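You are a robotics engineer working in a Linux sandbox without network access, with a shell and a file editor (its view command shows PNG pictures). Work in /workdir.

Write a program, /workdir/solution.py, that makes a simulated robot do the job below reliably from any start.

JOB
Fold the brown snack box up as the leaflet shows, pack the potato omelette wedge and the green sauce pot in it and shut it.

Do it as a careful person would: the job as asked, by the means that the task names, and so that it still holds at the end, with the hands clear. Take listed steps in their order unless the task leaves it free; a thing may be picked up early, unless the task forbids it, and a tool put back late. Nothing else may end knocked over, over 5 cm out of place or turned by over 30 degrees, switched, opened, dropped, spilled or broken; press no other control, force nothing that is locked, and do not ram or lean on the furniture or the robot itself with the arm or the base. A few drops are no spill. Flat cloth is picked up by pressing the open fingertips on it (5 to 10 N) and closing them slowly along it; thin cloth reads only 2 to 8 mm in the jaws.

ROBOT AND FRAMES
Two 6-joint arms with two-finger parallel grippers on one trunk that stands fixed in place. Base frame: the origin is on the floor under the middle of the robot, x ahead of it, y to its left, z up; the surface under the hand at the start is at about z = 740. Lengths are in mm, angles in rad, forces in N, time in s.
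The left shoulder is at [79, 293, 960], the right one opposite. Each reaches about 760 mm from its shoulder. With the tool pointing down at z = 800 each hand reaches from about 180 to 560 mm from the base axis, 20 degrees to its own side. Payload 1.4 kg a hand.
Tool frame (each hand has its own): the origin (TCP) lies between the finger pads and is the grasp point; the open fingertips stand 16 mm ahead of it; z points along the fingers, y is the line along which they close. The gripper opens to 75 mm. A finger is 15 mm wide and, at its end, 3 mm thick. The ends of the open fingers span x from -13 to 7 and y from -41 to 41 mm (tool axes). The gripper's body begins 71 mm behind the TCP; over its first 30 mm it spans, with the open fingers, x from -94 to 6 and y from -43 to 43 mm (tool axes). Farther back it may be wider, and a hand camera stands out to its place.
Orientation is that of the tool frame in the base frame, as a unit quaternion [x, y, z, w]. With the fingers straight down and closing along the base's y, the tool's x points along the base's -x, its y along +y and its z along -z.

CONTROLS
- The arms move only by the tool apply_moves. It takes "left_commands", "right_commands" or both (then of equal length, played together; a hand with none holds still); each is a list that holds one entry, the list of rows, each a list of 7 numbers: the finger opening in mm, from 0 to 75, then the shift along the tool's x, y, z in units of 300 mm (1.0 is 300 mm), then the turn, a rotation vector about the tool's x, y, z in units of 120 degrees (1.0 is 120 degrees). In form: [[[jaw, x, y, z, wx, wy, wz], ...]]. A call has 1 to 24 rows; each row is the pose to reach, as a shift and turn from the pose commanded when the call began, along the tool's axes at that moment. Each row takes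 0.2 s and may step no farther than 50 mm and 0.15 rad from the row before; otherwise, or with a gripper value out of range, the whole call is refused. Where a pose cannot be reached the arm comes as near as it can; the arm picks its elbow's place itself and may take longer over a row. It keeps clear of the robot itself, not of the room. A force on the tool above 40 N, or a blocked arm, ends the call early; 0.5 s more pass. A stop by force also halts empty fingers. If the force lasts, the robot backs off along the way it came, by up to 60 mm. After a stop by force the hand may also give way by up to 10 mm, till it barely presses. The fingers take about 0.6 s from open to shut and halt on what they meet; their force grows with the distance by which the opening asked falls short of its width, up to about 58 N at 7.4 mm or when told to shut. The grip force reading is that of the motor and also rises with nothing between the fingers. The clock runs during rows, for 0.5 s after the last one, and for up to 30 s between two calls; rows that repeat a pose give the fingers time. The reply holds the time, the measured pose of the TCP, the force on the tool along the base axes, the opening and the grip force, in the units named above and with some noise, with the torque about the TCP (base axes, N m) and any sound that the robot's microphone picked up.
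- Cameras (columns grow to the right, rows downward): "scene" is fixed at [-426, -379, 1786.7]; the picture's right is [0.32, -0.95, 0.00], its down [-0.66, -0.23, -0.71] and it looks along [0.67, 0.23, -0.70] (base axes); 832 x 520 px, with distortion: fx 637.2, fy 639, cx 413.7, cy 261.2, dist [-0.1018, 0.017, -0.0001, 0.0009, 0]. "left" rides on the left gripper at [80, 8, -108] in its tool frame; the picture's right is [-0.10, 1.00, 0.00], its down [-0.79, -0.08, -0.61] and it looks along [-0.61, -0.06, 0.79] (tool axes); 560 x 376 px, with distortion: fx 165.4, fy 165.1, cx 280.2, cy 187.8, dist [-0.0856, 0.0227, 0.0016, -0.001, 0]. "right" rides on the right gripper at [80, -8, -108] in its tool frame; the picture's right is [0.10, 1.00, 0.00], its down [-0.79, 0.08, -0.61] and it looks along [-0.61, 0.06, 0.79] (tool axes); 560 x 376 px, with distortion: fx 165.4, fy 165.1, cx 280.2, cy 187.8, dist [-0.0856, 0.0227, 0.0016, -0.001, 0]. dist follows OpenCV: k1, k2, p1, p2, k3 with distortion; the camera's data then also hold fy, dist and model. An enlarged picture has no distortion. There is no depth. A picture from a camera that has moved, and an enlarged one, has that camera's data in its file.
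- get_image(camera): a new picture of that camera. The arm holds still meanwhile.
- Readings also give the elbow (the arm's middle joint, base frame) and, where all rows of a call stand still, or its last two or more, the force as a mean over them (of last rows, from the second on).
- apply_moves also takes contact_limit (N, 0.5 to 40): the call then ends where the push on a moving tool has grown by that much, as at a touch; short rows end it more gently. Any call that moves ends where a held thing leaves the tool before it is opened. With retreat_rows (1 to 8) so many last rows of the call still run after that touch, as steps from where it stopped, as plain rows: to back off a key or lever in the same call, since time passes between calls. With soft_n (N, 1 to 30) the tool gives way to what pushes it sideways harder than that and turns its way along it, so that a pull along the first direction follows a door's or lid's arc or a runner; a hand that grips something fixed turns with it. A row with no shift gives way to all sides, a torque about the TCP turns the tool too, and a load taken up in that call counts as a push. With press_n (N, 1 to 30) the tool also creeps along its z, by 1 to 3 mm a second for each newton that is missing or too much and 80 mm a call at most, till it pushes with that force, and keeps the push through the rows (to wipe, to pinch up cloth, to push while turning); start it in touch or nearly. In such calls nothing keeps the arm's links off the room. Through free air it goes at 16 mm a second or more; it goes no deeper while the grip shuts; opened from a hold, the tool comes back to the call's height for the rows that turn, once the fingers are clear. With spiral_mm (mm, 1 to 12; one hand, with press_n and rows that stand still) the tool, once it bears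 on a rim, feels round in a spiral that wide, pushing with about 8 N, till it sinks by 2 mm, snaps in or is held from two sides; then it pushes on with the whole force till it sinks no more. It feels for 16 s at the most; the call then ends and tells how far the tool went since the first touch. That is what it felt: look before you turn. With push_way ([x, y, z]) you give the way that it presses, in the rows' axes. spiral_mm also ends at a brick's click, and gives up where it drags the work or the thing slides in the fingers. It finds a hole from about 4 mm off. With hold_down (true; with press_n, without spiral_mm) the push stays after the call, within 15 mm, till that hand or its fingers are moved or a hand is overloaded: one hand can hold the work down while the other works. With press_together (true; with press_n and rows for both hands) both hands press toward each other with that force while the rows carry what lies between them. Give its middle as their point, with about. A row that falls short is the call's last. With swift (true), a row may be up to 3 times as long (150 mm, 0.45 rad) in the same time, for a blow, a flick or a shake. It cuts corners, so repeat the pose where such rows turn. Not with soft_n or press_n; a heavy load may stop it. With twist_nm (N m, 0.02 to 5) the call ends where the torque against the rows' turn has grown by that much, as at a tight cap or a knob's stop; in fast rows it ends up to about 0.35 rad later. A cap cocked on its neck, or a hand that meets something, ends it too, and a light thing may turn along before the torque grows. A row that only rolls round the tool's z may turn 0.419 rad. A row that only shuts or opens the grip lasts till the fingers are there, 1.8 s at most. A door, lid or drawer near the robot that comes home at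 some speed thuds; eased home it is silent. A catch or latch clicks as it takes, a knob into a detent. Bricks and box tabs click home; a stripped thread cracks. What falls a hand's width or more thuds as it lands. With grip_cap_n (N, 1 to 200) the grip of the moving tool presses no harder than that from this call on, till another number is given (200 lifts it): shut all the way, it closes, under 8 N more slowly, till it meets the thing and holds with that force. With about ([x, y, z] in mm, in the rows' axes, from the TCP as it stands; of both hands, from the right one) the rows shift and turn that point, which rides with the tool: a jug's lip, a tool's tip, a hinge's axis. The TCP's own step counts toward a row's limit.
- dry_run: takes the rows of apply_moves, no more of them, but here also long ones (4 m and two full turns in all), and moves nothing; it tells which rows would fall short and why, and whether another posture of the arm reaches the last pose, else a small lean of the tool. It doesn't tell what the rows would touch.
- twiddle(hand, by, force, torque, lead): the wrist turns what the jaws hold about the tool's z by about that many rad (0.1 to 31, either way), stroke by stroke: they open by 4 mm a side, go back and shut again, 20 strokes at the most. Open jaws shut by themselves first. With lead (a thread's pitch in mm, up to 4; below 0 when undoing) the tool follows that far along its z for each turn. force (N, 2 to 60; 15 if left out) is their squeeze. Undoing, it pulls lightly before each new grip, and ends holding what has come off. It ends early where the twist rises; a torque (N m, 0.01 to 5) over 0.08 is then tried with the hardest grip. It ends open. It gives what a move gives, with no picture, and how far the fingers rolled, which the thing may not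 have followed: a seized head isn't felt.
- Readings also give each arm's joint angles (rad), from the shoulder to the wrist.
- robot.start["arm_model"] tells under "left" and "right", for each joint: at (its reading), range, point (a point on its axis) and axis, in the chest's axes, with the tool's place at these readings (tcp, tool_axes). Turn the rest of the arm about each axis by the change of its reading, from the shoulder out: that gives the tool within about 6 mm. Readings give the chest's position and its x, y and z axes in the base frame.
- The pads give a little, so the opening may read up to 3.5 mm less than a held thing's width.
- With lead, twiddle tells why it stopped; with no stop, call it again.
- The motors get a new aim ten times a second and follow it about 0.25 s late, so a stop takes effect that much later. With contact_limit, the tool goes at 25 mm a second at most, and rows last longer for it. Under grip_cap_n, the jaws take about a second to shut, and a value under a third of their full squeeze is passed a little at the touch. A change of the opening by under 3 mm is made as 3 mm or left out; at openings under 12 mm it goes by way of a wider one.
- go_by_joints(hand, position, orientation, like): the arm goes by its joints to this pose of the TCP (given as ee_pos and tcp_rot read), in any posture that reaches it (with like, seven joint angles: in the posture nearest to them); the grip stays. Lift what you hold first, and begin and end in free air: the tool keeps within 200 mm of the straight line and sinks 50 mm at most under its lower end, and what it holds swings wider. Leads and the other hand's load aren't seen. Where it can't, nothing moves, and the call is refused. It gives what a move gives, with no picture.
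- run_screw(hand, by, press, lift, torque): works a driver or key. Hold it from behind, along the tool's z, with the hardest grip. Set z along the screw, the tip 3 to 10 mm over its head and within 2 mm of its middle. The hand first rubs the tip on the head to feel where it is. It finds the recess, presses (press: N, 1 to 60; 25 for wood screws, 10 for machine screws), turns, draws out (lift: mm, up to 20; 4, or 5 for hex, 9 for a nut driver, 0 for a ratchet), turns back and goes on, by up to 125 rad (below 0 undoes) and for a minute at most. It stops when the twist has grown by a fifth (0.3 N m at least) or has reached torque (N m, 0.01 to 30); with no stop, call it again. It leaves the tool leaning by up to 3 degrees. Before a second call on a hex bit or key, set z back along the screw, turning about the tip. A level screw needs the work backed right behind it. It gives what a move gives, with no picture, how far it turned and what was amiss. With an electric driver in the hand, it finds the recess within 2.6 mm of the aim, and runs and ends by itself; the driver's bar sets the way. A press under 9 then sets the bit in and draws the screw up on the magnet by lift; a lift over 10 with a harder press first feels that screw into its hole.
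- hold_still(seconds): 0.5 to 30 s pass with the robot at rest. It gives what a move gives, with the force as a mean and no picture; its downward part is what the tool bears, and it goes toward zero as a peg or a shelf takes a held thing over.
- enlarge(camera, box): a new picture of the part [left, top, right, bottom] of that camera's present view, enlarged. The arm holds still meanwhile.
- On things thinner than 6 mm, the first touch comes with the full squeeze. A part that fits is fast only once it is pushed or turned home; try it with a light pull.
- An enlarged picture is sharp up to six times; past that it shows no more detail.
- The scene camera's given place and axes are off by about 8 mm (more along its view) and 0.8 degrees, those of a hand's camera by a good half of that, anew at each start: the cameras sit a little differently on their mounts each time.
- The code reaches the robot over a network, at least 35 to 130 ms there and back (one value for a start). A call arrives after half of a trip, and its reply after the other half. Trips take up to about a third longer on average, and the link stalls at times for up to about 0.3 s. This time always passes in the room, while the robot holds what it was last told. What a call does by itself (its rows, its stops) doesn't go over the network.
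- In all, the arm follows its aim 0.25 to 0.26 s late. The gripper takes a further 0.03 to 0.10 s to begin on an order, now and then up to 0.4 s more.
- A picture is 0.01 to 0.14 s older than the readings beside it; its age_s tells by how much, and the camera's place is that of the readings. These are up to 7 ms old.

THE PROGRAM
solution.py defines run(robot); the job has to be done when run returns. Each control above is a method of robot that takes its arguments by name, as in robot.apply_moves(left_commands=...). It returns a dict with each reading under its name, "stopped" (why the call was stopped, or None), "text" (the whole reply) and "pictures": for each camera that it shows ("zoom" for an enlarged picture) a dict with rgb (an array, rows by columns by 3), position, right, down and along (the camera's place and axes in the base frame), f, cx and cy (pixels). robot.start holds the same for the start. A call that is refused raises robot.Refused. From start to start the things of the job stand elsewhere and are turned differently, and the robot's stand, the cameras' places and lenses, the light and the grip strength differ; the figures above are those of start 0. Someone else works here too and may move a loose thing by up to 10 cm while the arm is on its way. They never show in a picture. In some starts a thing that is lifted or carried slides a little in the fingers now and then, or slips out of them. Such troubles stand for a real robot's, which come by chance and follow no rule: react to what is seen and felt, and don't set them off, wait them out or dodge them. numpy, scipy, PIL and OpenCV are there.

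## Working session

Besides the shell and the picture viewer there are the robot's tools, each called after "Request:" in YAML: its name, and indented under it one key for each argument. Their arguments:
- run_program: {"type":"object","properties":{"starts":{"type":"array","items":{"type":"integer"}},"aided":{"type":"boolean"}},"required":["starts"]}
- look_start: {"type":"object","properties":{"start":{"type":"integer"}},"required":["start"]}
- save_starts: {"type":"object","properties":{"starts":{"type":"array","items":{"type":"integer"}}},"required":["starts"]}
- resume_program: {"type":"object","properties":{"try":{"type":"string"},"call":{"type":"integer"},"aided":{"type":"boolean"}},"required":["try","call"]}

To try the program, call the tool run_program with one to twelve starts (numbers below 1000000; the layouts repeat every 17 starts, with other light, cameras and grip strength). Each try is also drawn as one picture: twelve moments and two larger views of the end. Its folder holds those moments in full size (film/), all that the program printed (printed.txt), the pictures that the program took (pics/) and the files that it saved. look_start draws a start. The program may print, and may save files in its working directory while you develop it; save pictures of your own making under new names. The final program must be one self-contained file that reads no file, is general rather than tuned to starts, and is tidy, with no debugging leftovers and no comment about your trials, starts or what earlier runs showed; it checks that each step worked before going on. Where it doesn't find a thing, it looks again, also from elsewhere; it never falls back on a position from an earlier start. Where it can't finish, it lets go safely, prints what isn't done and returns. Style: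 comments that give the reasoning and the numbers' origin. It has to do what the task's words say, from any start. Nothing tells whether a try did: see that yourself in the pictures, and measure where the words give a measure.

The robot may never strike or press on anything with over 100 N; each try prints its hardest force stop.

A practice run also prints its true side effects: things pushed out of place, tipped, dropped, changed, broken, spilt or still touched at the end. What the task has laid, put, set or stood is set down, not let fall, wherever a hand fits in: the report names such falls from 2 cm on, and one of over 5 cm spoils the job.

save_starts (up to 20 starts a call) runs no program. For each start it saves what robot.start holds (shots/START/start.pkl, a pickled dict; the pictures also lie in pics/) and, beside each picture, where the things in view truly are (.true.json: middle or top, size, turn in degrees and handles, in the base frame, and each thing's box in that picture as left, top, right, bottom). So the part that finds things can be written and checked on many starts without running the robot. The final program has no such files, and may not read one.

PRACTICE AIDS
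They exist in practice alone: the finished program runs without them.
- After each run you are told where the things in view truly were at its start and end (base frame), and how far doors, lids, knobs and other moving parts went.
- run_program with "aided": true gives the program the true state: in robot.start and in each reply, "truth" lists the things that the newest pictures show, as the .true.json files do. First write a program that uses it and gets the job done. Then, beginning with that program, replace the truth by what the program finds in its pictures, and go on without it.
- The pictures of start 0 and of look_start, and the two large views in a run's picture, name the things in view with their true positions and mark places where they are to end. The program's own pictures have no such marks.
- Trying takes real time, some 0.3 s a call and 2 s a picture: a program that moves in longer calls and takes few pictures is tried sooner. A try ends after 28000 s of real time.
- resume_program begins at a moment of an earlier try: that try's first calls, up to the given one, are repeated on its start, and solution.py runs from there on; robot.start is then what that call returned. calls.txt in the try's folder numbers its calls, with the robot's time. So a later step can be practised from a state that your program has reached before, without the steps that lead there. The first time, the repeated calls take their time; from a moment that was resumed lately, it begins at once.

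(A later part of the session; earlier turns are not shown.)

```bash
cd /workdir/dev; for f in aid.py cal.py e14.py e16.py e17.py e18.py e19.py sim.py mk.sh vis.py; do echo "#### $f"; cat $f; done
```

```text
#### aid.py
def truth(o): return {t['name'].replace('brown snack box ','').replace('brown snack ',''):t for t in o.get('truth',[])}
SHORT={'right ear':'ear-','left ear':'ear+','right side wall':'wall-','left side wall':'wall+','front wall':'front','wall top':'top','inner wall':'inner','back wall':'back','lid':'lid','lid flap':'flap'}
def tang(o): return {SHORT[n]:t['now'] for n,t in truth(o).items() if n in SHORT and 'now' in t}
def angs(o):
    b=truth(o).get('box',{})
    return ' '.join(f"{n}={a:.0f}" for n,a in sorted(tang(o).items()) if abs(a)>.6 and(n in globals().get('ONLY',[n])))+' box %d %d %d %d t%d'%(*b.get('centre',[0]*3),b.get('yaw',0),b.get('tilt',0))
def boxT(o):
    b=truth(o)['box']; return pose([*b['centre'][:2],740],rv([0,0,np.radians(b['yaw']-180)]))
def show(g,h,B,tag=''):
    a=g.arm[h]; T=inv(B)@a.true(); D=inv(B)@a.des
    print(f"t{g.o.get('time',0):.0f}",tag,h[0],'p',T[:3,3].round(),'err',(T[:3,3]-D[:3,3]).round(),'jaw',round(a.opening),'G',round(a.grip),'|',angs(g.o),*[l for l in g.o['text'].split('\n') if 'heard' in l])
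def setup(robot):
    k=min(CAL,key=lambda s:np.linalg.norm(np.array(CAL[s]['start']['right_ee_pos'])-robot.start['right_ee_pos'])) if 'START' not in globals() else START
    g=Folder(robot,CAL[k]['start']); g.setup()
    for h,a in g.arm.items(): a.cal=np.array(CAL[k][h]); a.des=a.true()
    if 'START' in globals(): g.o=robot.get_image(camera='scene')
    see(g); return g
def see(g):
    T=truth(g.o); g.B=boxT(g.o); g.ang.update(tang(g.o))
    if 'box' in T:
        P=[(t['pivot'],n) for n,t in T.items() if n in('left side wall','right side wall','front wall','back wall')]
        Q={'left side wall':(81,0),'right side wall':(-81,0),'front wall':(0,62),'back wall':(0,-62)}
        if len(P)>2: g.B[:2,3]=np.mean([np.array(p[:2])-g.B[:2,:2]@Q[n] for p,n in P]+[g.B[:2,3]],0)
    for n,k,r in(('green sauce pot','pot',28),('potato omelette wedge','wedge',40)):
        if n in T: g.things[k]=(np.array(T[n]['centre']),r)
    if 'leaflet' in T:
        t=T['leaflet']; L=pose([*t['centre'][:2],740],rv([0,0,rad(t['yaw'])]))
        if app(inv(L),g.B[:3,3])[1]>0: L=L@pose([0,0,0],rv([0,0,np.pi]))
        g.leaflet=L@pose([0,-96.5,0])
#### cal.py
CAL={8: {'start': {'stopped': None, 'time': 0.0, 'left_ee_pos': [333.0, 516.8, 952.5], 'left_tcp_rot': [-0.002, 1.0, 0.008, 0.002], 'left_ft_force': [-1.5, 0.2, -0.2], 'left_moment': [0.01, 0.0, 0.02], 'left_opening': 75.0, 'left_gripper_force': 0.2, 'left_joint angles': [-0.595, 0.428, 0.0, 1.414, 1.29, 1.581, -0.592], 'left_elbow': [167.0, 372.0, 1200.0], 'right_ee_pos': [308.5, -119.9, 951.9], 'right_tcp_rot': [-0.004, 1.0, 0.001, -0.005], 'right_ft_force': [-0.4, -0.8, -0.5], 'right_moment': [0.01, -0.01, 0.01], 'right_opening': 75.0, 'right_gripper_force': 0.0, 'right_joint angles': [0.55, 0.284, 0.0, 1.613, 1.251, 1.564, 0.543], 'right_elbow':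 [140.0, -251.0, 1213.1], 'chest position': [-0.0, 0.2, 960.1], 'chest axes': [[1.0, -0.0002, 0.0], [0.0002, 1.0, 0.0], [0.0, 0.0, 1.0]], 'pictures': {'scene': {'position': [266.2, 132.4, 1904.2], 'right': [-0.3817, -0.9243, 0.0], 'down': [-0.9033, 0.373, -0.2117], 'along': [0.1957, -0.0808, -0.9773], 'f': 516.4, 'cx': 413.7, 'cy': 261.2, 'fy': 517.9, 'dist': [-0.1018, 0.017, -0.0001, 0.0009, 0.0], 'model': 'radial', 'age_s': 0.093}, 'right': {'position': [230.2, -128.1, 1061.5], 'right': [-0.1038, 0.9946, 0.0033], 'down': [0.7929, 0.0807, 0.604], 'along': [0.6004, 0.0653, -0.797], 'f': 165.4, 'cx': 280.2, 'cy': 187.8, 'fy': 165.1, 'dist': [-0.0856, 0.0227, 0.0016, -0.001, 0.0], 'model': 'radial', 'age_s': 0.097}, 'left': {'position': [253.2, 522.6, 1060.3], 'right': [0.0942, 0.9955, 0.015], 'down': [0.7855, -0.0835, 0.6133], 'along': [0.6117, -0.0459, -0.7898], 'f': 165.4, 'cx': 280.2, 'cy': 187.8, 'fy': 165.1, 'dist': [-0.0856, 0.0227, 0.0016, -0.001, 0.0], 'model': 'radial', 'age_s': 0.114}}, 'arm_model': {'left': {'at': [-0.59533, 0.42673, 0.0, 1.41319, 1.29015, 1.58144, -0.59149], 'range': [[-2.58309, 3.01942], [-1.53589, 2.05949], [0.0, 0.0], [0.03491, 3.05433], [-1.53589, 1.53589], [0.03491, 3.10669], [-2.05949, 2.05949]], 'point': [[60.0, 300.0, -40.9], [76.6, 311.2, 0.0], [76.6, 311.2, 0.0], [167.1, 372.5, 240.3], [375.8, 513.9, 233.0], [409.2, 536.5, 159.4], [376.6, 514.9, 123.7]], 'axis': [[0.0, 0.0, -1.0], [-0.5608, 0.8279, 0.0], [0.0, 0.0, 0.0], [-0.5608, 0.8279, 0.0], [-0.5608, 0.8279, 0.0], [0.8279, 0.5608, 0.0113], [-0.0034, -0.0152, 0.9999]], 'slides': [False, False, False, False, False, False, False], 'tcp': [333.0, 516.7, -7.4], 'tool_axes': [[-1.0, -0.004, -0.0034], [-0.004, 0.9999, 0.0152], [0.0034, 0.0152, -0.9999]]}, 'right': {'at': [0.54995, 0.28431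, 0.0, 1.61251, 1.25227, 1.56382, 0.54245], 'range': [[-2.58309, 3.01942], [-1.53589, 2.05949], [0.0, 0.0], [0.03491, 3.05433], [-1.53589, 1.53589], [0.03491, 3.10669], [-2.05949, 2.05949]], 'point': [[60.0, -300.0, -40.9], [77.0, -289.5, 0.0], [77.0, -289.5, 0.0], [140.2, -250.8, 253.4], [354.4, -119.5, 231.8], [387.6, -99.2, 157.5], [353.6, -119.7, 122.5]], 'axis': [[0.0, 0.0, 1.0], [-0.5226, 0.8526, 0.0], [0.0, 0.0, 0.0], [-0.5226, 0.8526, 0.0], [-0.5226, 0.8526, 0.0], [-0.8526, -0.5226, 0.0074], [-0.01, 0.0021, -0.9999]], 'slides': [False, False, False, False, False, False, False], 'tcp': [308.3, -119.8, -8.1], 'tool_axes': [[-0.9999, -0.0074, 0.01], [-0.0073, 1.0, 0.0021], [-0.01, 0.0021, -0.9999]]}}}, 'yaw': -0.003528522976136273, 'left': [-0.0012, 0.011, -0.0069, 0.0162, 0.008, 0.0236, -3.9566, -0.9028, 0.593, 0.0065, 0.0035, 0.0036, 3.8342, -3.5457, -3.5978, 0.0023, -0.0056, 0.0], 'right': [0.006, 0.0008, 0.0006, -0.0579, 0.0044, 0.0031, 0.503, 0.8317, 8.5754, 0.0015, -0.0028, -0.0023, -9.2816, -1.5576, -1.3655, 0.0028, 0.0027, 0.0]}, 16: {'start': {'stopped': None, 'time': 0.0, 'left_ee_pos': [250.7, 477.7, 999.0], 'left_tcp_rot': [-0.003, 1.0, 0.006, 0.0], 'left_ft_force': [0.2, 0.3, 0.8], 'left_moment': [-0.01, 0.01, -0.02], 'left_opening': 74.9, 'left_gripper_force': 0.0, 'left_joint angles': [-0.644, 0.08, 0.0, 1.667, 1.388, 1.58, -0.639], 'left_elbow': [93.0, 324.9, 1223.1], 'right_ee_pos': [344.9, -504.0, 951.9], 'right_tcp_rot': [0.002, 1.0, -0.009, 0.002], 'right_ft_force': [0.0, 0.0, 0.1], 'right_moment': [-0.01, 0.0, 0.02], 'right_opening': 74.9, 'right_gripper_force': 0.0, 'right_joint angles': [-0.55, 0.438, 0.0, 1.4, 1.292, 1.583, -0.548], 'right_elbow': [172.1, -368.7, 1198.8], 'chest position': [-0.0, -0.0, 959.9], 'chest axes': [[1.0, 0.0, 0.0],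 [0.0, 1.0, 0.0], [0.0, 0.0, 1.0]], 'pictures': {'scene': {'position': [132.0, 141.5, 1835.1], 'right': [-0.5763, -0.8172, 0.0], 'down': [-0.7652, 0.5396, -0.3511], 'along': [0.287, -0.2024, -0.9363], 'f': 637.2, 'cx': 413.7, 'cy': 261.2, 'fy': 639.0, 'dist': [-0.1018, 0.017, -0.0001, 0.0009, 0.0], 'model': 'radial', 'age_s': 0.092}, 'right': {'position': [264.3, -510.1, 1060.2], 'right': [-0.0929, 0.9955, -0.017], 'down': [0.7853, 0.0837, 0.6135], 'along': [0.6122, 0.0437, -0.7896], 'f': 165.4, 'cx': 280.2, 'cy': 187.8, 'fy': 165.1, 'dist': [-0.0856, 0.0227, 0.0016, -0.001, 0.0], 'model': 'radial', 'age_s': 0.121}, 'left': {'position': [170.7, 483.7, 1107.1], 'right': [0.0943, 0.9955, 0.012], 'down': [0.7874, -0.082, 0.6109], 'along': [0.6092, -0.0481, -0.7916], 'f': 165.4, 'cx': 280.2, 'cy': 187.8, 'fy': 165.1, 'dist': [-0.0856, 0.0227, 0.0016, -0.001, 0.0], 'model': 'radial', 'age_s': 0.091}}, 'arm_model': {'left': {'at': [-0.6435, 0.07976, 0.0, 1.66696, 1.38823, 1.5804, -0.63879], 'range': [[-2.58309, 3.01942], [-1.53589, 2.05949], [0.0, 0.0], [0.03491, 3.05433], [-1.53589, 1.53589], [0.03491, 3.10669], [-2.05949, 2.05949]], 'point': [[60.0, 300.0, -40.9], [76.0, 312.0, 0.0], [76.0, 312.0, 0.0], [92.9, 324.6, 263.2], [294.2, 475.6, 279.3], [326.2, 499.6, 205.6], [294.6, 476.4, 170.1]], 'axis': [[0.0, 0.0, -1.0], [-0.6, 0.8, 0.0], [0.0, 0.0, 0.0], [-0.6, 0.8, 0.0], [-0.6, 0.8, 0.0], [0.8, 0.6, 0.0067], [0.0004, -0.0116, 0.9999]], 'slides': [False, False, False, False, False, False, False], 'tcp': [250.6, 477.7, 39.1], 'tool_axes': [[-1.0, -0.0047, 0.0003], [-0.0047, 0.9999, 0.0116], [-0.0004, 0.0116, -0.9999]]}, 'right': {'at': [-0.55048, 0.4379, 0.0, 1.39958, 1.29207, 1.58371, -0.54716], 'range': [[-2.58309, 3.01942], [-1.53589, 2.05949], [0.0, 0.0], [0.03491, 3.05433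], [-1.53589, 1.53589], [0.03491, 3.10669], [-2.05949, 2.05949]], 'point': [[60.0, -300.0, -40.9], [77.1, -310.4, 0.0], [77.1, -310.4, 0.0], [172.5, -369.0, 239.1], [387.4, -500.9, 232.4], [421.8, -522.0, 158.9], [388.2, -502.0, 123.1]], 'axis': [[0.0, 0.0, 1.0], [0.523, 0.8523, 0.0], [0.0, 0.0, 0.0], [0.523, 0.8523, 0.0], [0.523, 0.8523, 0.0], [-0.8522, 0.523, -0.012], [0.0034, -0.0173, -0.9998]], 'slides': [False, False, False, False, False, False, False], 'tcp': [344.7, -504.1, -8.0], 'tool_axes': [[-1.0, 0.0033, -0.0035], [0.0033, 0.9998, -0.0173], [0.0034, -0.0173, -0.9998]]}}}, 'yaw': 0.004384133969986471, 'left': [-0.0045, 0.0033, 0.0022, 0.0061, -0.0015, -0.0259, 3.4079, -4.4466, -1.193, 0.0019, 0.0018, 0.0006, 4.092, -4.4151, -1.8271, 0.0035, -0.0003, 0.0], 'right': [0.0054, 0.0063, 0.0036, 0.0115, 0.012, -0.0555, 3.2045, 5.9437, -0.1801, -0.0043, 0.0027, -0.0001, 9.4104, 3.2747, -2.5643, -0.0004, -0.0018, 0.0]}, 4: {'start': {'stopped': None, 'time': 0.0, 'left_ee_pos': [324.2, 74.6, 952.5], 'left_tcp_rot': [0.003, 1.0, -0.005, 0.001], 'left_ft_force': [0.3, 0.0, -0.3], 'left_moment': [0.02, 0.02, 0.0], 'left_opening': 75.0, 'left_gripper_force': 0.1, 'left_joint angles': [0.628, 0.421, 0.0, 1.422, 1.292, 1.564, 0.623], 'left_elbow': [164.2, 225.0, 1201.1], 'right_ee_pos': [317.3, -234.6, 951.4], 'right_tcp_rot': [-0.001, 1.0, 0.004, 0.003], 'right_ft_force': [0.1, -0.3, -0.5], 'right_moment': [0.01, 0.02, 0.02], 'right_opening': 75.0, 'right_gripper_force': 0.0, 'right_joint angles': [0.211, 0.138, 0.0, 1.791, 1.206, 1.566, 0.209], 'right_elbow': [115.2, -288.0, 1220.9], 'chest position': [-0.1, -0.0, 960.0], 'chest axes': [[1.0, 0.0, 0.0], [0.0, 1.0, 0.0], [0.0, 0.0, 1.0]], 'pictures': {'scene': {'position': [420.5, 172.3, 1718.8], 'right': [-0.9998, -0.0184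, 0.0], 'down': [-0.0177, 0.9585, -0.2846], 'along': [0.0052, -0.2846, -0.9586], 'f': 466.6, 'cx': 413.7, 'cy': 261.2, 'fy': 467.9, 'dist': [-0.1018, 0.017, -0.0001, 0.0009, 0.0], 'model': 'radial', 'age_s': 0.06}, 'right': {'position': [236.6, -242.8, 1059.5], 'right': [-0.0993, 0.995, 0.0069], 'down': [0.783, 0.0739, 0.6176], 'along': [0.614, 0.0668, -0.7865], 'f': 165.4, 'cx': 280.2, 'cy': 187.8, 'fy': 165.1, 'dist': [-0.0856, 0.0227, 0.0016, -0.001, 0.0], 'model': 'radial', 'age_s': 0.018}, 'left': {'position': [244.1, 84.1, 1060.2], 'right': [0.1019, 0.9948, -0.01], 'down': [0.7855, -0.0743, 0.6144], 'along': [0.6105, -0.0705, -0.7889], 'f': 165.4, 'cx': 280.2, 'cy': 187.8, 'fy': 165.1, 'dist': [-0.0856, 0.0227, 0.0016, -0.001, 0.0], 'model': 'radial', 'age_s': 0.022}}, 'arm_model': {'left': {'at': [0.62832, 0.42132, 0.0, 1.42175, 1.29119, 1.56312, 0.62308], 'range': [[-2.58309, 3.01942], [-1.53589, 2.05949], [0.0, 0.0], [0.03491, 3.05433], [-1.53589, 1.53589], [0.03491, 3.10669], [-2.05949, 2.05949]], 'point': [[60.0, 300.0, -40.9], [76.2, 288.2, 0.0], [76.2, 288.2, 0.0], [163.5, 224.8, 240.9], [367.5, 76.6, 232.9], [399.9, 53.1, 159.2], [368.0, 75.9, 123.6]], 'axis': [[0.0, 0.0, -1.0], [0.5877, 0.8091, 0.0], [0.0, 0.0, 0.0], [0.5877, 0.8091, 0.0], [0.5877, 0.8091, 0.0], [0.809, -0.5877, 0.0075], [-0.0015, 0.0107, 0.9999]], 'slides': [False, False, False, False, False, False, False], 'tcp': [324.2, 74.8, -7.5], 'tool_axes': [[-1.0, 0.0051, -0.0016], [0.0051, 0.9999, -0.0106], [0.0015, -0.0107, -0.9999]]}, 'right': {'at': [0.21084, 0.13788, 0.0, 1.79018, 1.20672, 1.56504, 0.20979], 'range': [[-2.58309, 3.01942], [-1.53589, 2.05949], [0.0, 0.0], [0.03491, 3.05433], [-1.53589, 1.53589], [0.03491, 3.10669], [-2.05949, 2.05949]], 'point': [[60.0, -300.0, -40.9], [79.6,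 -295.8, 0.0], [79.6, -295.8, 0.0], [115.0, -288.2, 261.5], [360.0, -235.8, 232.0], [399.1, -227.4, 158.3], [360.7, -235.4, 122.7]], 'axis': [[0.0, 0.0, 1.0], [-0.2093, 0.9779, 0.0], [0.0, 0.0, 0.0], [-0.2093, 0.9779, 0.0], [-0.2093, 0.9779, 0.0], [-0.9778, -0.2093, -0.0069], [0.0056, 0.007, -1.0]], 'slides': [False, False, False, False, False, False, False], 'tcp': [317.4, -234.6, -8.5], 'tool_axes': [[-1.0, -0.001, -0.0056], [-0.0011, 1.0, 0.007], [0.0056, 0.007, -1.0]]}}}, 'yaw': 0.006349601486627711, 'left': [0.0031, 0.0084, -0.003, -0.0285, 0.0078, -0.0013, -3.068, -0.1171, -4.0472, 0.0065, -0.0017, -0.0002, -3.0397, -3.7418, 0.2984, -0.0019, 0.0025, 0.0], 'right': [-0.0112, 0.0058, 0.0035, 0.0346, -0.0211, -0.0869, -1.6756, -0.4766, 3.5102, 0.0027, 0.0036, 0.0018, 12.5592, 2.8009, -3.1475, 0.0017, -0.0014, 0.0]}}
#### e14.py
def run(robot):
    g=setup(robot); g.clear('left')
    g.drag('right',pose([388,-70,740],rv([0,0,rad(-25)]))); see(g); print(angs(g.o))
    for n in('wall+','wall-','inner','flap'):
        h='right' if n!='inner' else 'left'; g.clear(g.other(h).name); tilt=2.3
        for k in range(5):
            ok,w=g.pinch(h,n,tilt); see(g); print(angs(g.o))
            if ok: break
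            tilt+=.7*(w>69)-.7*(w<59)
    for n,y in(('wall+',-15),('wall-',15)):
        g.fold('right',n,y,[(x,y) for x in(0,-25,25) for y in(95,-100,-150)]); see(g)
    for n in('ear+','ear-'):
        g.clear('right'); g.ear('left',n); see(g)
    g.front('left')
#### e16.py
START=16
PRE={'wall+':22,'wall-':13,'inner':12,'flap':17,'B':pose([394,-64,740],rv([0,0,rad(-19)]))}
def run(robot):
    g=setup(robot); h='left'; a=g.arm[h]
    for n,y in(('wall+',-15),('wall-',15)):
        g.fold('right',n,y,[(x,y) for x in(0,-25,25) for y in(95,-100,-150)]); see(g)
    for n in('ear+','ear-'):
        g.ear('left',n); see(g)
    g.front(h); T=a.des; show(g,h,g.B,'alone')
    g.go({h:[(T,0)]},hold=6,grip_cap_n=58); show(g,h,g.B,'hard')
#### e17.py
START=16
PRE={'wall+':90,'wall-':90,'ear+':90,'ear-':90,'front':90,'top':54,'inner':126,'flap':17,'B':pose([394,-63,740],rv([0,0,rad(-20)]))}
def run(robot):
    g=setup(robot); h='right'; a=g.arm[h]; l=g.arm['left']; l.jaw=0
    L=g.B@pose([-36,59.7,30],axes(-UP,[-1,0,0])@rv([0,rad(-33),0])); print(L[:3,2])
    if gap(l.des,L)[0]>80: g.travel('left',L)
    H=g.holds([(0,-150),(25,-150)]); i,m=g.choose(h,H,50,cost=lean(H[:,0])*.1); g.press(h,H[i,1],14,50)
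    g.sync('left'); g.go({'left':[(l.des,14),(l.des,14)]},grip_cap_n=200); g.go({'left':[(L,14)]},step=8,turn=.06); g.go({'left':[(L,0)]},hold=5,grip_cap_n=25); g.release(h); see(g); show(g,'left',g.B,'moved')
    R=np.array([rv([rad(b),0,0])@rv([0,rad(c),0])@axes(-UP,[0,f,0]) for b in(10,20,30) for c in(0,10,20,30,-10,-20) for f in(1,-1)])
    T=g.B@poses(np.array([64,58,67]),R)
    P=np.stack([shift(T,UP*40),T],1); i,m=g.choose(h,P,0,cost=lean(R)*.1,touch=('front','top','inner','ear+','ear-','wall+'),what='ridge'); T=T[i]
    g.travel(h,shift(T,UP*40),0); g.go({h:[shift(T,UP*8),shift(T,UP*3),T]}); show(g,h,g.B,'touch')
    g.go({'left':[(l.des,0)]},hold=4,grip_cap_n=4); show(g,'left',g.B,'light')
    for F in(4,8,12,16,20,24,28,32):
        g.go({h:[(T,0,-UP*F)]},hold=3); show(g,h,g.B,f'F{F}')
    g.go({h:[(T,0,-UP*20)]},hold=1); g.go({'left':[(l.des,9)]},hold=4,grip_cap_n=200); show(g,'left',g.B,'loose')
    for F in(24,28,32):
        g.go({h:[(T,0,-UP*F)]},hold=3); show(g,h,g.B,f'F{F}')
    g.go({'left':[(l.des,0)]},hold=5,grip_cap_n=25); show(g,'left',g.B,'tight')
    g.release(h,40); show(g,h,g.B,'up')
    g.go({'left':[(l.des,40),(l.des,40),(l.des,40),shift(l.des,UP*60)]},hold=4,grip_cap_n=200); show(g,'left',g.B,'off')
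#### e18.py
START=16
PRE={'wall+':90,'wall-':90,'ear+':90,'ear-':90,'front':90,'top':90,'inner':90,'flap':98,'B':pose([391,-62,740],rv([0,0,rad(-20)]))}
def run(robot):
    g=setup(robot); h='right'; a=g.arm[h]; l=g.arm['left']; t=truth(g.o); g.clear('right'); g.clear('left')
    g.raise_lid('right'); g.clear('right'); g.o=robot.get_image(camera='scene'); see(g)
    g.pack('left','pot',pose([644,100,740]),[(42,-10),(42,5)],54,8)
    I=pose([543,170,740],rv([0,0,rad(-49)]))
    g.pack('left','wedge',I@pose([10,0,0]),[(-27,-8),(-35,-8)],40,3)
    g.clear('left'); g.o=robot.get_image(camera='scene'); see(g); g.things={}
    T=g.shut('right')
    for F in(3,6,10,14): g.go({h:[(T,0,-UP*F)]},hold=3); show(g,h,g.B,f'F{F}')
    g.release(h,100); show(g,h,g.B,'up'); g.o=robot.hold_still(seconds=5); show(g,h,g.B,'later'); g.clear(h)
#### e19.py
START=16; ONLY=['back','lid','flap']
PRE={'wall+':90,'wall-':90,'ear+':90,'ear-':90,'front':90,'top':90,'inner':90,'flap':90,'back':51,'lid':7,'B':pose([395,-57,740],rv([0,0,rad(-20)]))}
def run(robot):
    g=setup(robot); h='right'; a=g.arm[h]; l=g.arm['left']
    I=pose([543,170,740],rv([0,0,rad(-49)]))
    g.pack('left','wedge',I@pose([10,0,0]),[(x,y) for x in(-20,-30,-40) for y in(-20,-8,5)],40,3)
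    g.clear('left'); g.o=robot.get_image(camera='scene'); see(g); g.things={}
    T=g.shut('right')
    if tang(g.o).get('lid',99)>75:
        for F in(2,4,7): g.go({h:[(T,0,-UP*F)]},hold=3); show(g,h,g.B,f'F{F}')
    g.release(h,100); show(g,h,g.B,'up'); g.o=robot.hold_still(seconds=5); show(g,h,g.B,'later'); g.clear(h)
#### sim.py
# kinematic stand-in for the robot: checks that the code runs
import sys,json,time
exec(open('../solution.py').read())
class Fake:
    def __init__(s,k):
        s.start=pickle.load(open(f'../shots/{k}/start.pkl','rb')); T={}
        for c in('scene','left','right'):
            for t in json.load(open(f'../shots/{k}/pics/000_{c}.true.json'))['things']: T[t['name']]=t
        s.start['truth']=list(T.values()); s.o=dict(s.start); s.a={h:Arm(h,s.start) for h in HANDS}; s.n=0
    def apply_moves(s,**kw):
        s.n+=1; s.o=dict(s.o,stopped=None,text='')
        for h in HANDS:
            if h+'_commands' in kw:
                r=kw[h+'_commands'][0][-1]; a=s.a[h]; T=pose(s.o[h+'_ee_pos'],quat(s.o[h+'_tcp_rot']))@pose(np.array(r[1:4])*300,rv(np.array(r[4:])*rad(120)))
                from scipy.spatial.transform import Rotation
                s.o[h+'_ee_pos']=T[:3,3].tolist(); s.o[h+'_tcp_rot']=Rotation.from_matrix(T[:3,:3]).as_quat().tolist(); s.o[h+'_opening']=r[0]
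                s.o[h+'_joint angles']=np.insert(solve(a,T@pose([0,0,16]))[0],2,0).tolist()
        return s.o
    class Refused(Exception): pass
    def go_by_joints(s,**k): return s.o
    def hold_still(s,**k): return s.o
    def get_image(s,**k): return s.o
_see=see; STATE=dict(globals().get('PRE',{}))
def see(g):
    _see(g); g.ang.update({k:v for k,v in STATE.items() if k!='B'}); g.B=STATE.get('B',g.B)
def hook(name,f):
    old=getattr(Folder,name)
    def new(s,*a,**k):
        r=old(s,*a,**k); f(*a); return True,60
    setattr(Folder,name,new)
hook('drag',lambda h,B:STATE.update(B=B)); hook('pinch',lambda h,n,*a:STATE.update({n:14})); hook('fold',lambda h,n,*a,**k:STATE.update({n:88})); hook('ear',lambda h,n:STATE.update({n:70})); hook('front',lambda h:STATE.update({'ear+':90,'ear-':90,'front':90,'top':90,'inner':90}))
_lb=Folder.lean_back
def lb(s,h): s.ang.update(back=91,lid=11); STATE.update(back=91,lid=-22); _lb(s,h)
Folder.lean_back=lb
def show(*a): pass
def angs(o): return ''
t=time.time(); r=Fake(int(sys.argv[1])); run(r); print('calls',r.n,'cpu',round(time.time()-t))
#### mk.sh
#!/bin/bash
cat core.py plan.py steps.py aid.py cal.py "$@" > ../solution.py
#### vis.py
from base import *
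CARD=1.6
def _sym(*half): return [(x,y) for x,y in half]+[(-x,y) for x,y in half[::-1]]
def _side(s):
    wall=[(s*81,-59.6),(s*142.6,-59.6),(s*142.6,59.6),(s*81,59.6)]
    ear=[(s*82.5,59.6),(s*141.2,59.6),(s*141.2,99.5),(s*131.5,118.8),(s*82.5,118.8)]
    return wall[::s],ear[::s]
# name: parent, point on the crease, direction away from the crease, outline (anticlockwise)
PANELS={
 'floor':(None,None,None,_sym((81,-62),(81,62))),
 'wall+':('floor',(81,0),(1,0),_side(1)[0]), 'wall-':('floor',(-81,0),(-1,0),_side(-1)[0]),
 'ear+':('wall+',(0,59.6),(0,1),_side(1)[1]), 'ear-':('wall-',(0,59.6),(0,1),_side(-1)[1]),
 'front':('floor',(0,62),(0,1),_sym((82,62),(82,124))),
 'top':('front',(0,124),(0,1),_sym((78.7,124),(78.7,129))),
 'inner':('top',(0,129),(0,1),_sym((78.5,129),(75.5,188.2))),
 'back':('floor',(0,-62),(0,-1),_sym((80.6,-124),(80.6,-62))),
 'lid':('back',(0,-124),(0,-1),_sym((77.2,-241),(77.2,-124))),
 'flap':('lid',(0,-241),(0,-1),_sym((61.4,-294.6),(73.1,-241))),
}
HINGES=[n for n in PANELS if n!='floor']
def frames(ang):
    M={'floor':np.eye(4)}
    for n in HINGES:
        par,p,d,_=PANELS[n]; p=np.array([*p,CARD/2]); R=rv(np.cross([*d,0],[0,0,1])*np.radians(ang.get(n,0)))
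        M[n]=M[par]@pose(p-R@p,R)
    return M
def app(T,X): return np.asarray(X)@T[:3,:3].T+T[:3,3]
def _samples(gap=5):
    S=[]
    for k,(n,(par,p,d,poly)) in enumerate(PANELS.items()):
        P=np.array(poly,float)
        for a,b in zip(P,np.roll(P,-1,0)):
            L=np.linalg.norm(b-a); t=(b-a)/L; out=np.array([t[1],-t[0]])
            if L<12: continue
            for s in np.linspace(3,L-3,int(L/gap)):
                x=a+t*s
                if n=='inner' and out[1]>.9 and 24<abs(x[0])<65:
                    if not 30<abs(x[0])<59: continue
                    x=x+[0,2]
                hinge=-1
                for j,(m,(par2,p2,d2,_)) in enumerate(PANELS.items()):
                    if (m==n or par2==n) and p2 is not None and abs((x-p2)@d2)<.1: hinge=j
                S.append((k,hinge,*x,*t))
    return np.array(S)
SAMPLES=_samples(); NAMES=list(PANELS)
def hits(M,eye,X):
    """distance along eye->X (1 at X) to each panel, inf where missed; box frame"""
    out=np.full((len(PANELS),len(X)),np.inf)
    for k,n in enumerate(NAMES):
        I=inv(M[n]); e=app(I,eye); d=app(I,X)-e
        s=(CARD/2-e[2])/np.where(abs(d[:,2])<1e-9,1e-9,d[:,2]); q=e[:2]+s[:,None]*d[:,:2]
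        P=np.array(PANELS[n][3],float); E=np.roll(P,-1,0)-P
        inside=((E[:,0]*(q[:,None,1]-P[:,1])-E[:,1]*(q[:,None,0]-P[:,0]))>=0).all(1)&(s>0)
        out[k,inside]=s[inside]
    return out
class View:
    def __init__(s,p):
        s.rgb=p['rgb']; U,_,V=np.linalg.svd(np.array([p['right'],p['down'],p['along']]).T)
        s.T=pose(p['position'],U@V); s.f=np.array([p['f'],p.get('fy',p['f'])]); s.c=np.array([p['cx'],p['cy']])-.5
        s.dist=p.get('dist',np.zeros(5)); s.h,s.w=s.rgb.shape[:2]
        g=np.log(cv2.GaussianBlur(s.rgb.astype('f4'),(0,0),.7)+8)
        s.feat=np.dstack([2*g[...,1]-g[...,0]-g[...,2],g[...,0]-g[...,1],g[...,1]])
    def pix(s,c):
        z=np.maximum(c[...,2],1e-3); x=np.clip(c[...,0]/z,-2.6,2.6); y=np.clip(c[...,1]/z,-2.6,2.6)
        k1,k2,p1,p2,k3=s.dist; r=x*x+y*y; d=1+r*(k1+r*(k2+r*k3))
        return np.stack([x*d+2*p1*x*y+p2*(r+2*x*x),y*d+p1*(r+2*y*y)+2*p2*x*y],-1)*s.f+s.c
    def ray(s,uv):
        K=np.array([[s.f[0],0,s.c[0]],[0,s.f[1],s.c[1]],[0,0,1]])
        p=cv2.undistortPointsIter(np.array(uv,float).reshape(-1,1,2),K,np.array(s.dist,float),None,None,(3,30,1e-6))[:,0]
        return np.c_[p,np.ones(len(p))]
    def inside(s,uv,m=2): return (uv[...,0]>m)&(uv[...,1]>m)&(uv[...,0]<s.w-1-m)&(uv[...,1]<s.h-1-m)
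    def read(s,uv,img=None):
        return cv2.remap(s.feat if img is None else img,uv[...,0].astype('f4'),uv[...,1].astype('f4'),cv2.INTER_LINEAR,borderMode=cv2.BORDER_REPLICATE)
    def top(s,T,xs,ys,z=0):
        """features on a grid of the plane z of the frame T (given in camera axes)"""
        X=np.stack([*np.meshgrid(xs,ys),np.full((len(ys),len(xs)),z)],-1); c=app(T,X); uv=s.pix(c)
        return s.read(uv),s.inside(uv)&(c[...,2]>10)
def draw(v,C,ang={},scale=2,extra=None):
    im=cv2.resize(v.rgb,None,fx=scale,fy=scale); M=frames(ang); k=SAMPLES[:,0].astype(int)
    X=np.c_[SAMPLES[:,2:4],np.full(len(k),CARD/2)]; X=np.array([app(M[NAMES[i]],x) for i,x in zip(k,X)])
    vis=hits(M,inv(C)[:3,3],X).min(0)>.98; c=app(C,X)
    for u in v.pix(c)[vis&(c[:,2]>10)]: cv2.circle(im,tuple(int(round(a)) for a in (u+.5)*scale-.5),1,(255,0,0),-1)
    if extra is not None:
        for u in extra: cv2.circle(im,tuple(int(round(a)) for a in (u+.5)*scale-.5),1,(0,0,255),-1)
    return im[...,::-1]
KS=SAMPLES[:,0].astype(int)
def small(d): return pose(d[:3],rv(d[3:]))
def place(M,k,X):
    A=np.array([M[n] for n in NAMES])[k]; return np.einsum('nij,nj->ni',A[:,:3,:3],X)+A[:,:3,3]
def outline(v,C,ang):
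    """the edge points that this camera should see: panel, flat place, pixel, outward normal, card behind?"""
    M=frames(ang); eye=inv(C)[:3,3]; A=np.array([M[n] for n in NAMES])[KS]
    X=np.c_[SAMPLES[:,2:4],np.full(len(KS),CARD/2)]; P=place(M,KS,X)
    t=np.einsum('nij,nj->ni',A[:,:3,:2],SAMPLES[:,4:6]); nz=A[:,:3,2]; out=np.cross(t,nz)
    look=P-eye; dist=np.linalg.norm(look,axis=1); look/=dist[:,None]
    side=np.cross(t,look); side/=np.linalg.norm(side,axis=1)[:,None]+1e-9; side*=np.sign((side*out).sum(1))[:,None]
    X[:,2]+=np.sign((side*nz).sum(1))*CARD/2
    c=app(C,place(M,KS,X)); uv=v.pix(c); d=v.pix(c+t@C[:3,:3].T)-uv
    n=np.c_[d[:,1],-d[:,0]]; n/=np.linalg.norm(n,axis=1)[:,None]+1e-9
    n*=np.sign(((v.pix(c+side@C[:3,:3].T)-uv)*n).sum(1))[:,None]
    px=dist/v.f[0]
    near=hits(M,eye,P-out*.5); near[KS,np.arange(len(KS))]=np.inf
    beyond=hits(M,eye,P+side*np.maximum(2.5,3*px)[:,None]).min(0)
    fold=np.array([0]+[abs(ang.get(h,0)) for h in HINGES]+[99])[SAMPLES[:,1].astype(int)]
    ok=(c[:,2]>15)&v.inside(uv,4)&(near.min(0)>1-2.5/dist)&(abs((side*out).sum(1))>.12)&(fold>25)
    return dict(k=KS[ok],X=X[ok],uv=uv[ok],n=n[ok],behind=(beyond[ok]-1)*dist[ok],px=px[ok],hinge=SAMPLES[ok,1]>=0)
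def measure(v,E,R):
    s=np.arange(-R-4,R+5.); t=E['n'][:,::-1]*[1,-1]
    uv=E['uv'][:,None]+s[None,:,None]*E['n'][:,None]
    F=sum(v.read(uv+a*t[:,None]) for a in(-2,-1,0,1,2))/5
    inn=(F[:,0:-8]+F[:,1:-7]+F[:,2:-6])/3; out=(F[:,6:-2]+F[:,7:-1]+F[:,8:])/3
    dY=inn[...,0]-out[...,0]
    ok=(dY>.045)&(out[...,2]>inn[...,2]-.9)&(inn[...,2]>4.0)&(inn[...,0]<v.Y+.15)&(inn[...,0]>v.Y-.09)&v.inside(uv[:,4:-4],2)
    sc=np.where(ok,np.minimum(dY,.25),0)*(1-.4*(s[4:-4]/R)**2); j=sc.argmax(1); i=np.arange(len(j))
    d=(inn-out)[i,j]*[1,2,0]
    W=F[i[:,None],j[:,None]+np.arange(9)]; p=(W*d[:,None]).sum(-1); p=(p-p[:,7:].mean(1,keepdims=True))/(p[:,:2].mean(1,keepdims=True)-p[:,7:].mean(1,keepdims=True)+1e-9)
    off=s[4:-4][j]+np.clip(p[:,1:8],-.2,1.2).sum(1)-3.5
    return off,(sc[i,j]>0)&np.isinf(E['behind'])
def fit_cam(v,C,ang={},Rs=(22,14,8,4,3),sig=(12,.06)):
    C0=C; d=np.zeros(6); M=frames(ang); W0=np.diag([sig[0]**-2]*3+[sig[1]**-2]*3)
    X=np.array([[x,y,CARD] for x in np.linspace(-70,70,9) for y in np.linspace(-250,170,22)]); c=app(C,X); uv=v.pix(c); f=v.read(uv[None])[0][v.inside(uv)&(c[:,2]>10)]
    v.Y=np.median(f[f[:,2]>4.3,0])
    for R in Rs:
        C=small(d)@C0; E=outline(v,C,ang); off,ok=measure(v,E,R)
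        P=place(M,E['k'][ok],E['X'][ok]); n=E['n'][ok]; z=E['uv'][ok]+off[ok,None]*n
        f=lambda d:((v.pix(app(small(d)@C0,P))-z)*n).sum(1)
        for it in range(4):
            r=f(d); J=np.array([(f(d+e)-r)/e.sum() for e in np.diag([.1]*3+[5e-4]*3)]).T
            w=1/(1+(r/(R/2/1.6**it+.2))**2)**2
            H=J.T@(J*w[:,None])+W0; d=d-np.linalg.solve(H,J.T@(w*r)+W0@d)
    r=f(d); return small(d)@C0,dict(n=int((abs(r)<1).sum()),tot=int(np.isinf(E['behind']).sum()),rms=float(np.sqrt(np.mean(r[abs(r)<1]**2))),H=H,z=z,P=P,nrm=n,r=r)
```

```bash
cd /workdir/dev; cat lay.py mont.py; python lay.py; ls ../shots/0 ../shots/0/pics; cat ../shots/0/pics/000_scene.true.json | head -c 3500
```

```text
from core import *
import json,vis
ims=[]
for s in range(17):
    st=pickle.load(open(f'../shots/{s}/start.pkl','rb')); T={}
    for c in('scene','left','right'):
        for t in json.load(open(f'../shots/{s}/pics/000_{c}.true.json'))['things']: T[t['name']]=t
    v=vis.View(st['pictures']['scene']); xs=np.arange(950,-50,-2.5); ys=np.arange(450,-750,-2.5)
    X=np.stack([*np.meshgrid(ys,xs)[::-1],np.full((len(xs),len(ys)),740)],-1); uv=v.pix(vis.app(inv(v.T),X)); im=v.read(uv,v.rgb)[...,::-1].copy(); im[~v.inside(uv)]=0
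    P=lambda p:(int((450-p[1])/2.5),int((950-p[0])/2.5))
    b=T['brown snack box']; B=pose([*b['centre'][:2],740],rv([0,0,rad(b['yaw']-180)]))
    for n,(_,_,_,poly) in vis.PANELS.items(): cv2.polylines(im,[np.array([P(app(B,[*p,0])) for p in poly])],1,(0,0,255))
    for n,c in(('potato omelette wedge',(0,255,255)),('green sauce pot',(0,255,0)),('leaflet',(255,0,255))):
        if n in T:
            t=T[n]; L=pose(t['centre'],rv([0,0,rad(t['yaw'])])); cv2.polylines(im,[np.array([P(app(L,[a*t['size'][0]/2,b*t['size'][1]/2,0])) for a,b in((1,1),(1,-1),(-1,-1),(-1,1))])],1,c,2)
    for y in(300,-300): cv2.circle(im,P((60,y)),int(495/2.5),(255,128,0)); cv2.circle(im,P((60,y)),4,(255,128,0),-1)
    cv2.putText(im,f"{s} yaw{b['yaw']-180:.0f}",(5,20),0,.6,(255,255,255),2); ims.append(im)
ims.append(im*0); cv2.imwrite('../pics/m.png',np.vstack([np.hstack(ims[i:i+5]+[im*0]*(5-len(ims[i:i+5]))) for i in range(0,18,5)]))
import sys, numpy as np, cv2
# usage: mont.py out cols width files...
out,cols,w=sys.argv[1],int(sys.argv[2]),int(sys.argv[3])
ims=[cv2.imread(f) for f in sys.argv[4:]]
ims=[cv2.resize(i,(w,int(i.shape[0]*w/i.shape[1])),interpolation=cv2.INTER_AREA) for i in ims]
h=max(i.shape[0] for i in ims)
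ims=[np.pad(i,((0,h-i.shape[0]),(0,0),(0,0))) for i in ims]
for i,f in zip(ims,sys.argv[4:]): cv2.putText(i,f.split('/')[-1][:-4],(4,14),0,.45,(0,255,255),1)
while len(ims)%cols: ims.append(ims[0]*0)
cv2.imwrite(out,np.vstack([np.hstack(ims[r:r+cols]) for r in range(0,len(ims),cols)]))
../shots/0:
pics
start.pkl

../shots/0/pics:
000_left.json
000_left.png
000_left.true.json
000_right.json
000_right.png
000_right.true.json
000_scene.json
000_scene.png
000_scene.true.json
{"time_s": 0.0, "things": [{"name": "brown snack box", "centre": [408.0, -17.0, 741.0], "size": [162.0, 124.0, 2.0], "yaw": 139.0, "tilt": 0, "foot_top_z": [740.0, 742.0], "box": [328, 271, 421, 338]}, {"name": "potato omelette wedge", "centre": [696.0, 27.0, 752.0], "size": [75.0, 49.0, 24.0], "yaw": -152.0, "tilt": 0, "foot_top_z": [740.0, 764.0]}, {"name": "brown snack box inside", "top": [407.0, -18.0, 742.0], "size": [136.0, 91.0], "yaw": 139.0}, {"name": "green sauce pot", "centre": [537.0, 131.0, 754.0], "size": [54.0, 54.0, 25.0], "yaw": 98.0, "tilt": 4, "foot_top_z": [739.0, 769.0], "box": [323, 232, 346, 253]}, {"name": "brown snack box right ear", "centre": [381.0, 123.0, 741.0], "handles": [[399.0, 138.0, 741.0]], "moves": "turns", "axis": [0.76, -0.65, 0.0], "pivot": [361.0, 102.0, 741.0], "now": -0.0, "shut_open": [90.0, 0.0], "box": [295, 281, 327, 309]}, {"name": "brown snack box right side wall", "centre": [323.0, 56.0, 741.0], "moves": "turns", "axis": [0.65, 0.76, 0.0], "pivot": [346.0, 36.0, 741.0], "now": -0.0, "shut_open": [90.0, 0.0], "box": [302, 299, 353, 349]}, {"name": "brown snack box lid", "centre": [288.0, -156.0, 741.0], "moves": "turns", "axis": [-0.76, 0.65, 0.0], "pivot": [327.0, -111.0, 741.0], "now": 0.0, "shut_open": [90.0, 0.0], "box": [369, 327, 438, 387]}, {"name":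 "brown snack box back wall", "centre": [347.0, -88.0, 741.0], "moves": "turns", "axis": [-0.76, 0.65, 0.0], "pivot": [367.0, -64.0, 741.0], "now": -0.0, "shut_open": [90.0, 0.0], "box": [354, 307, 436, 359]}, {"name": "brown snack box wall top", "centre": [490.0, 79.0, 741.0], "moves": "turns", "axis": [0.76, -0.65, 0.0], "pivot": [488.0, 77.0, 741.0], "now": -0.0, "shut_open": [90.0, 0.0], "box": [316, 253, 379, 279]}, {"name": "brown snack box front wall", "centre": [468.0, 54.0, 741.0], "moves": "turns", "axis": [0.76, -0.65, 0.0], "pivot": [448.0, 30.0, 741.0], "now": -0.0, "shut_open": [90.0, 0.0], "box": [315, 253, 392, 298]}, {"name": "brown snack box inner wall", "centre": [512.0, 104.0, 741.0], "handles": [[526.0, 121.0, 741.0]], "moves": "turns", "axis": [0.76, -0.65, 0.0], "pivot": [492.0, 81.0, 741.0], "now": -0.0, "shut_open": [90.0, 0.0], "box": [306, 238, 377, 278]}, {"name": "brown snack box lid flap", "centre": [233.0, -220.0, 741.0], "handles": [[220.0, -235.0, 741.0]], "moves": "turns", "axis": [-0.76, 0.65, 0.0], "pivot": [250.0, -200.0, 741.0], "now": 0.0, "shut_open": [90.0, 0.0], "box": [425, 384, 433, 390]}, {"name": "brown snack box left side wall", "centre": [493.0, -90.0, 741.0], "moves": "turns", "axis": [-0.65, -0.76, 0.0], "pivot": [469.0, -70.0, 741.0], "now": -0.0, "shut_open": [90.0, 0.0], "box": [393, 261, 434, 306]}, {"name": "brown snack box left ear", "centre": [550.0, -22.0, 741.0], "handles": [[556.0, 3.0, 741.0]], "moves": "turns", "axis": [0.76, -0.65, 0.0], "pivot": [532.0, -45.0, 741.0], "now": -0.0, "shut_open": [90.0, 0.0], "box": [381, 247, 415, 271]}, {"name": "leaflet", "centre": [520.0, -425.0, 873.0], "size": [420.0, 193.0, 265.0], "yaw": -129.0, "tilt": 0, "foot_top_z": [740.0, 1005.0], "box": [485, 152, 703, 404]}]}
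```

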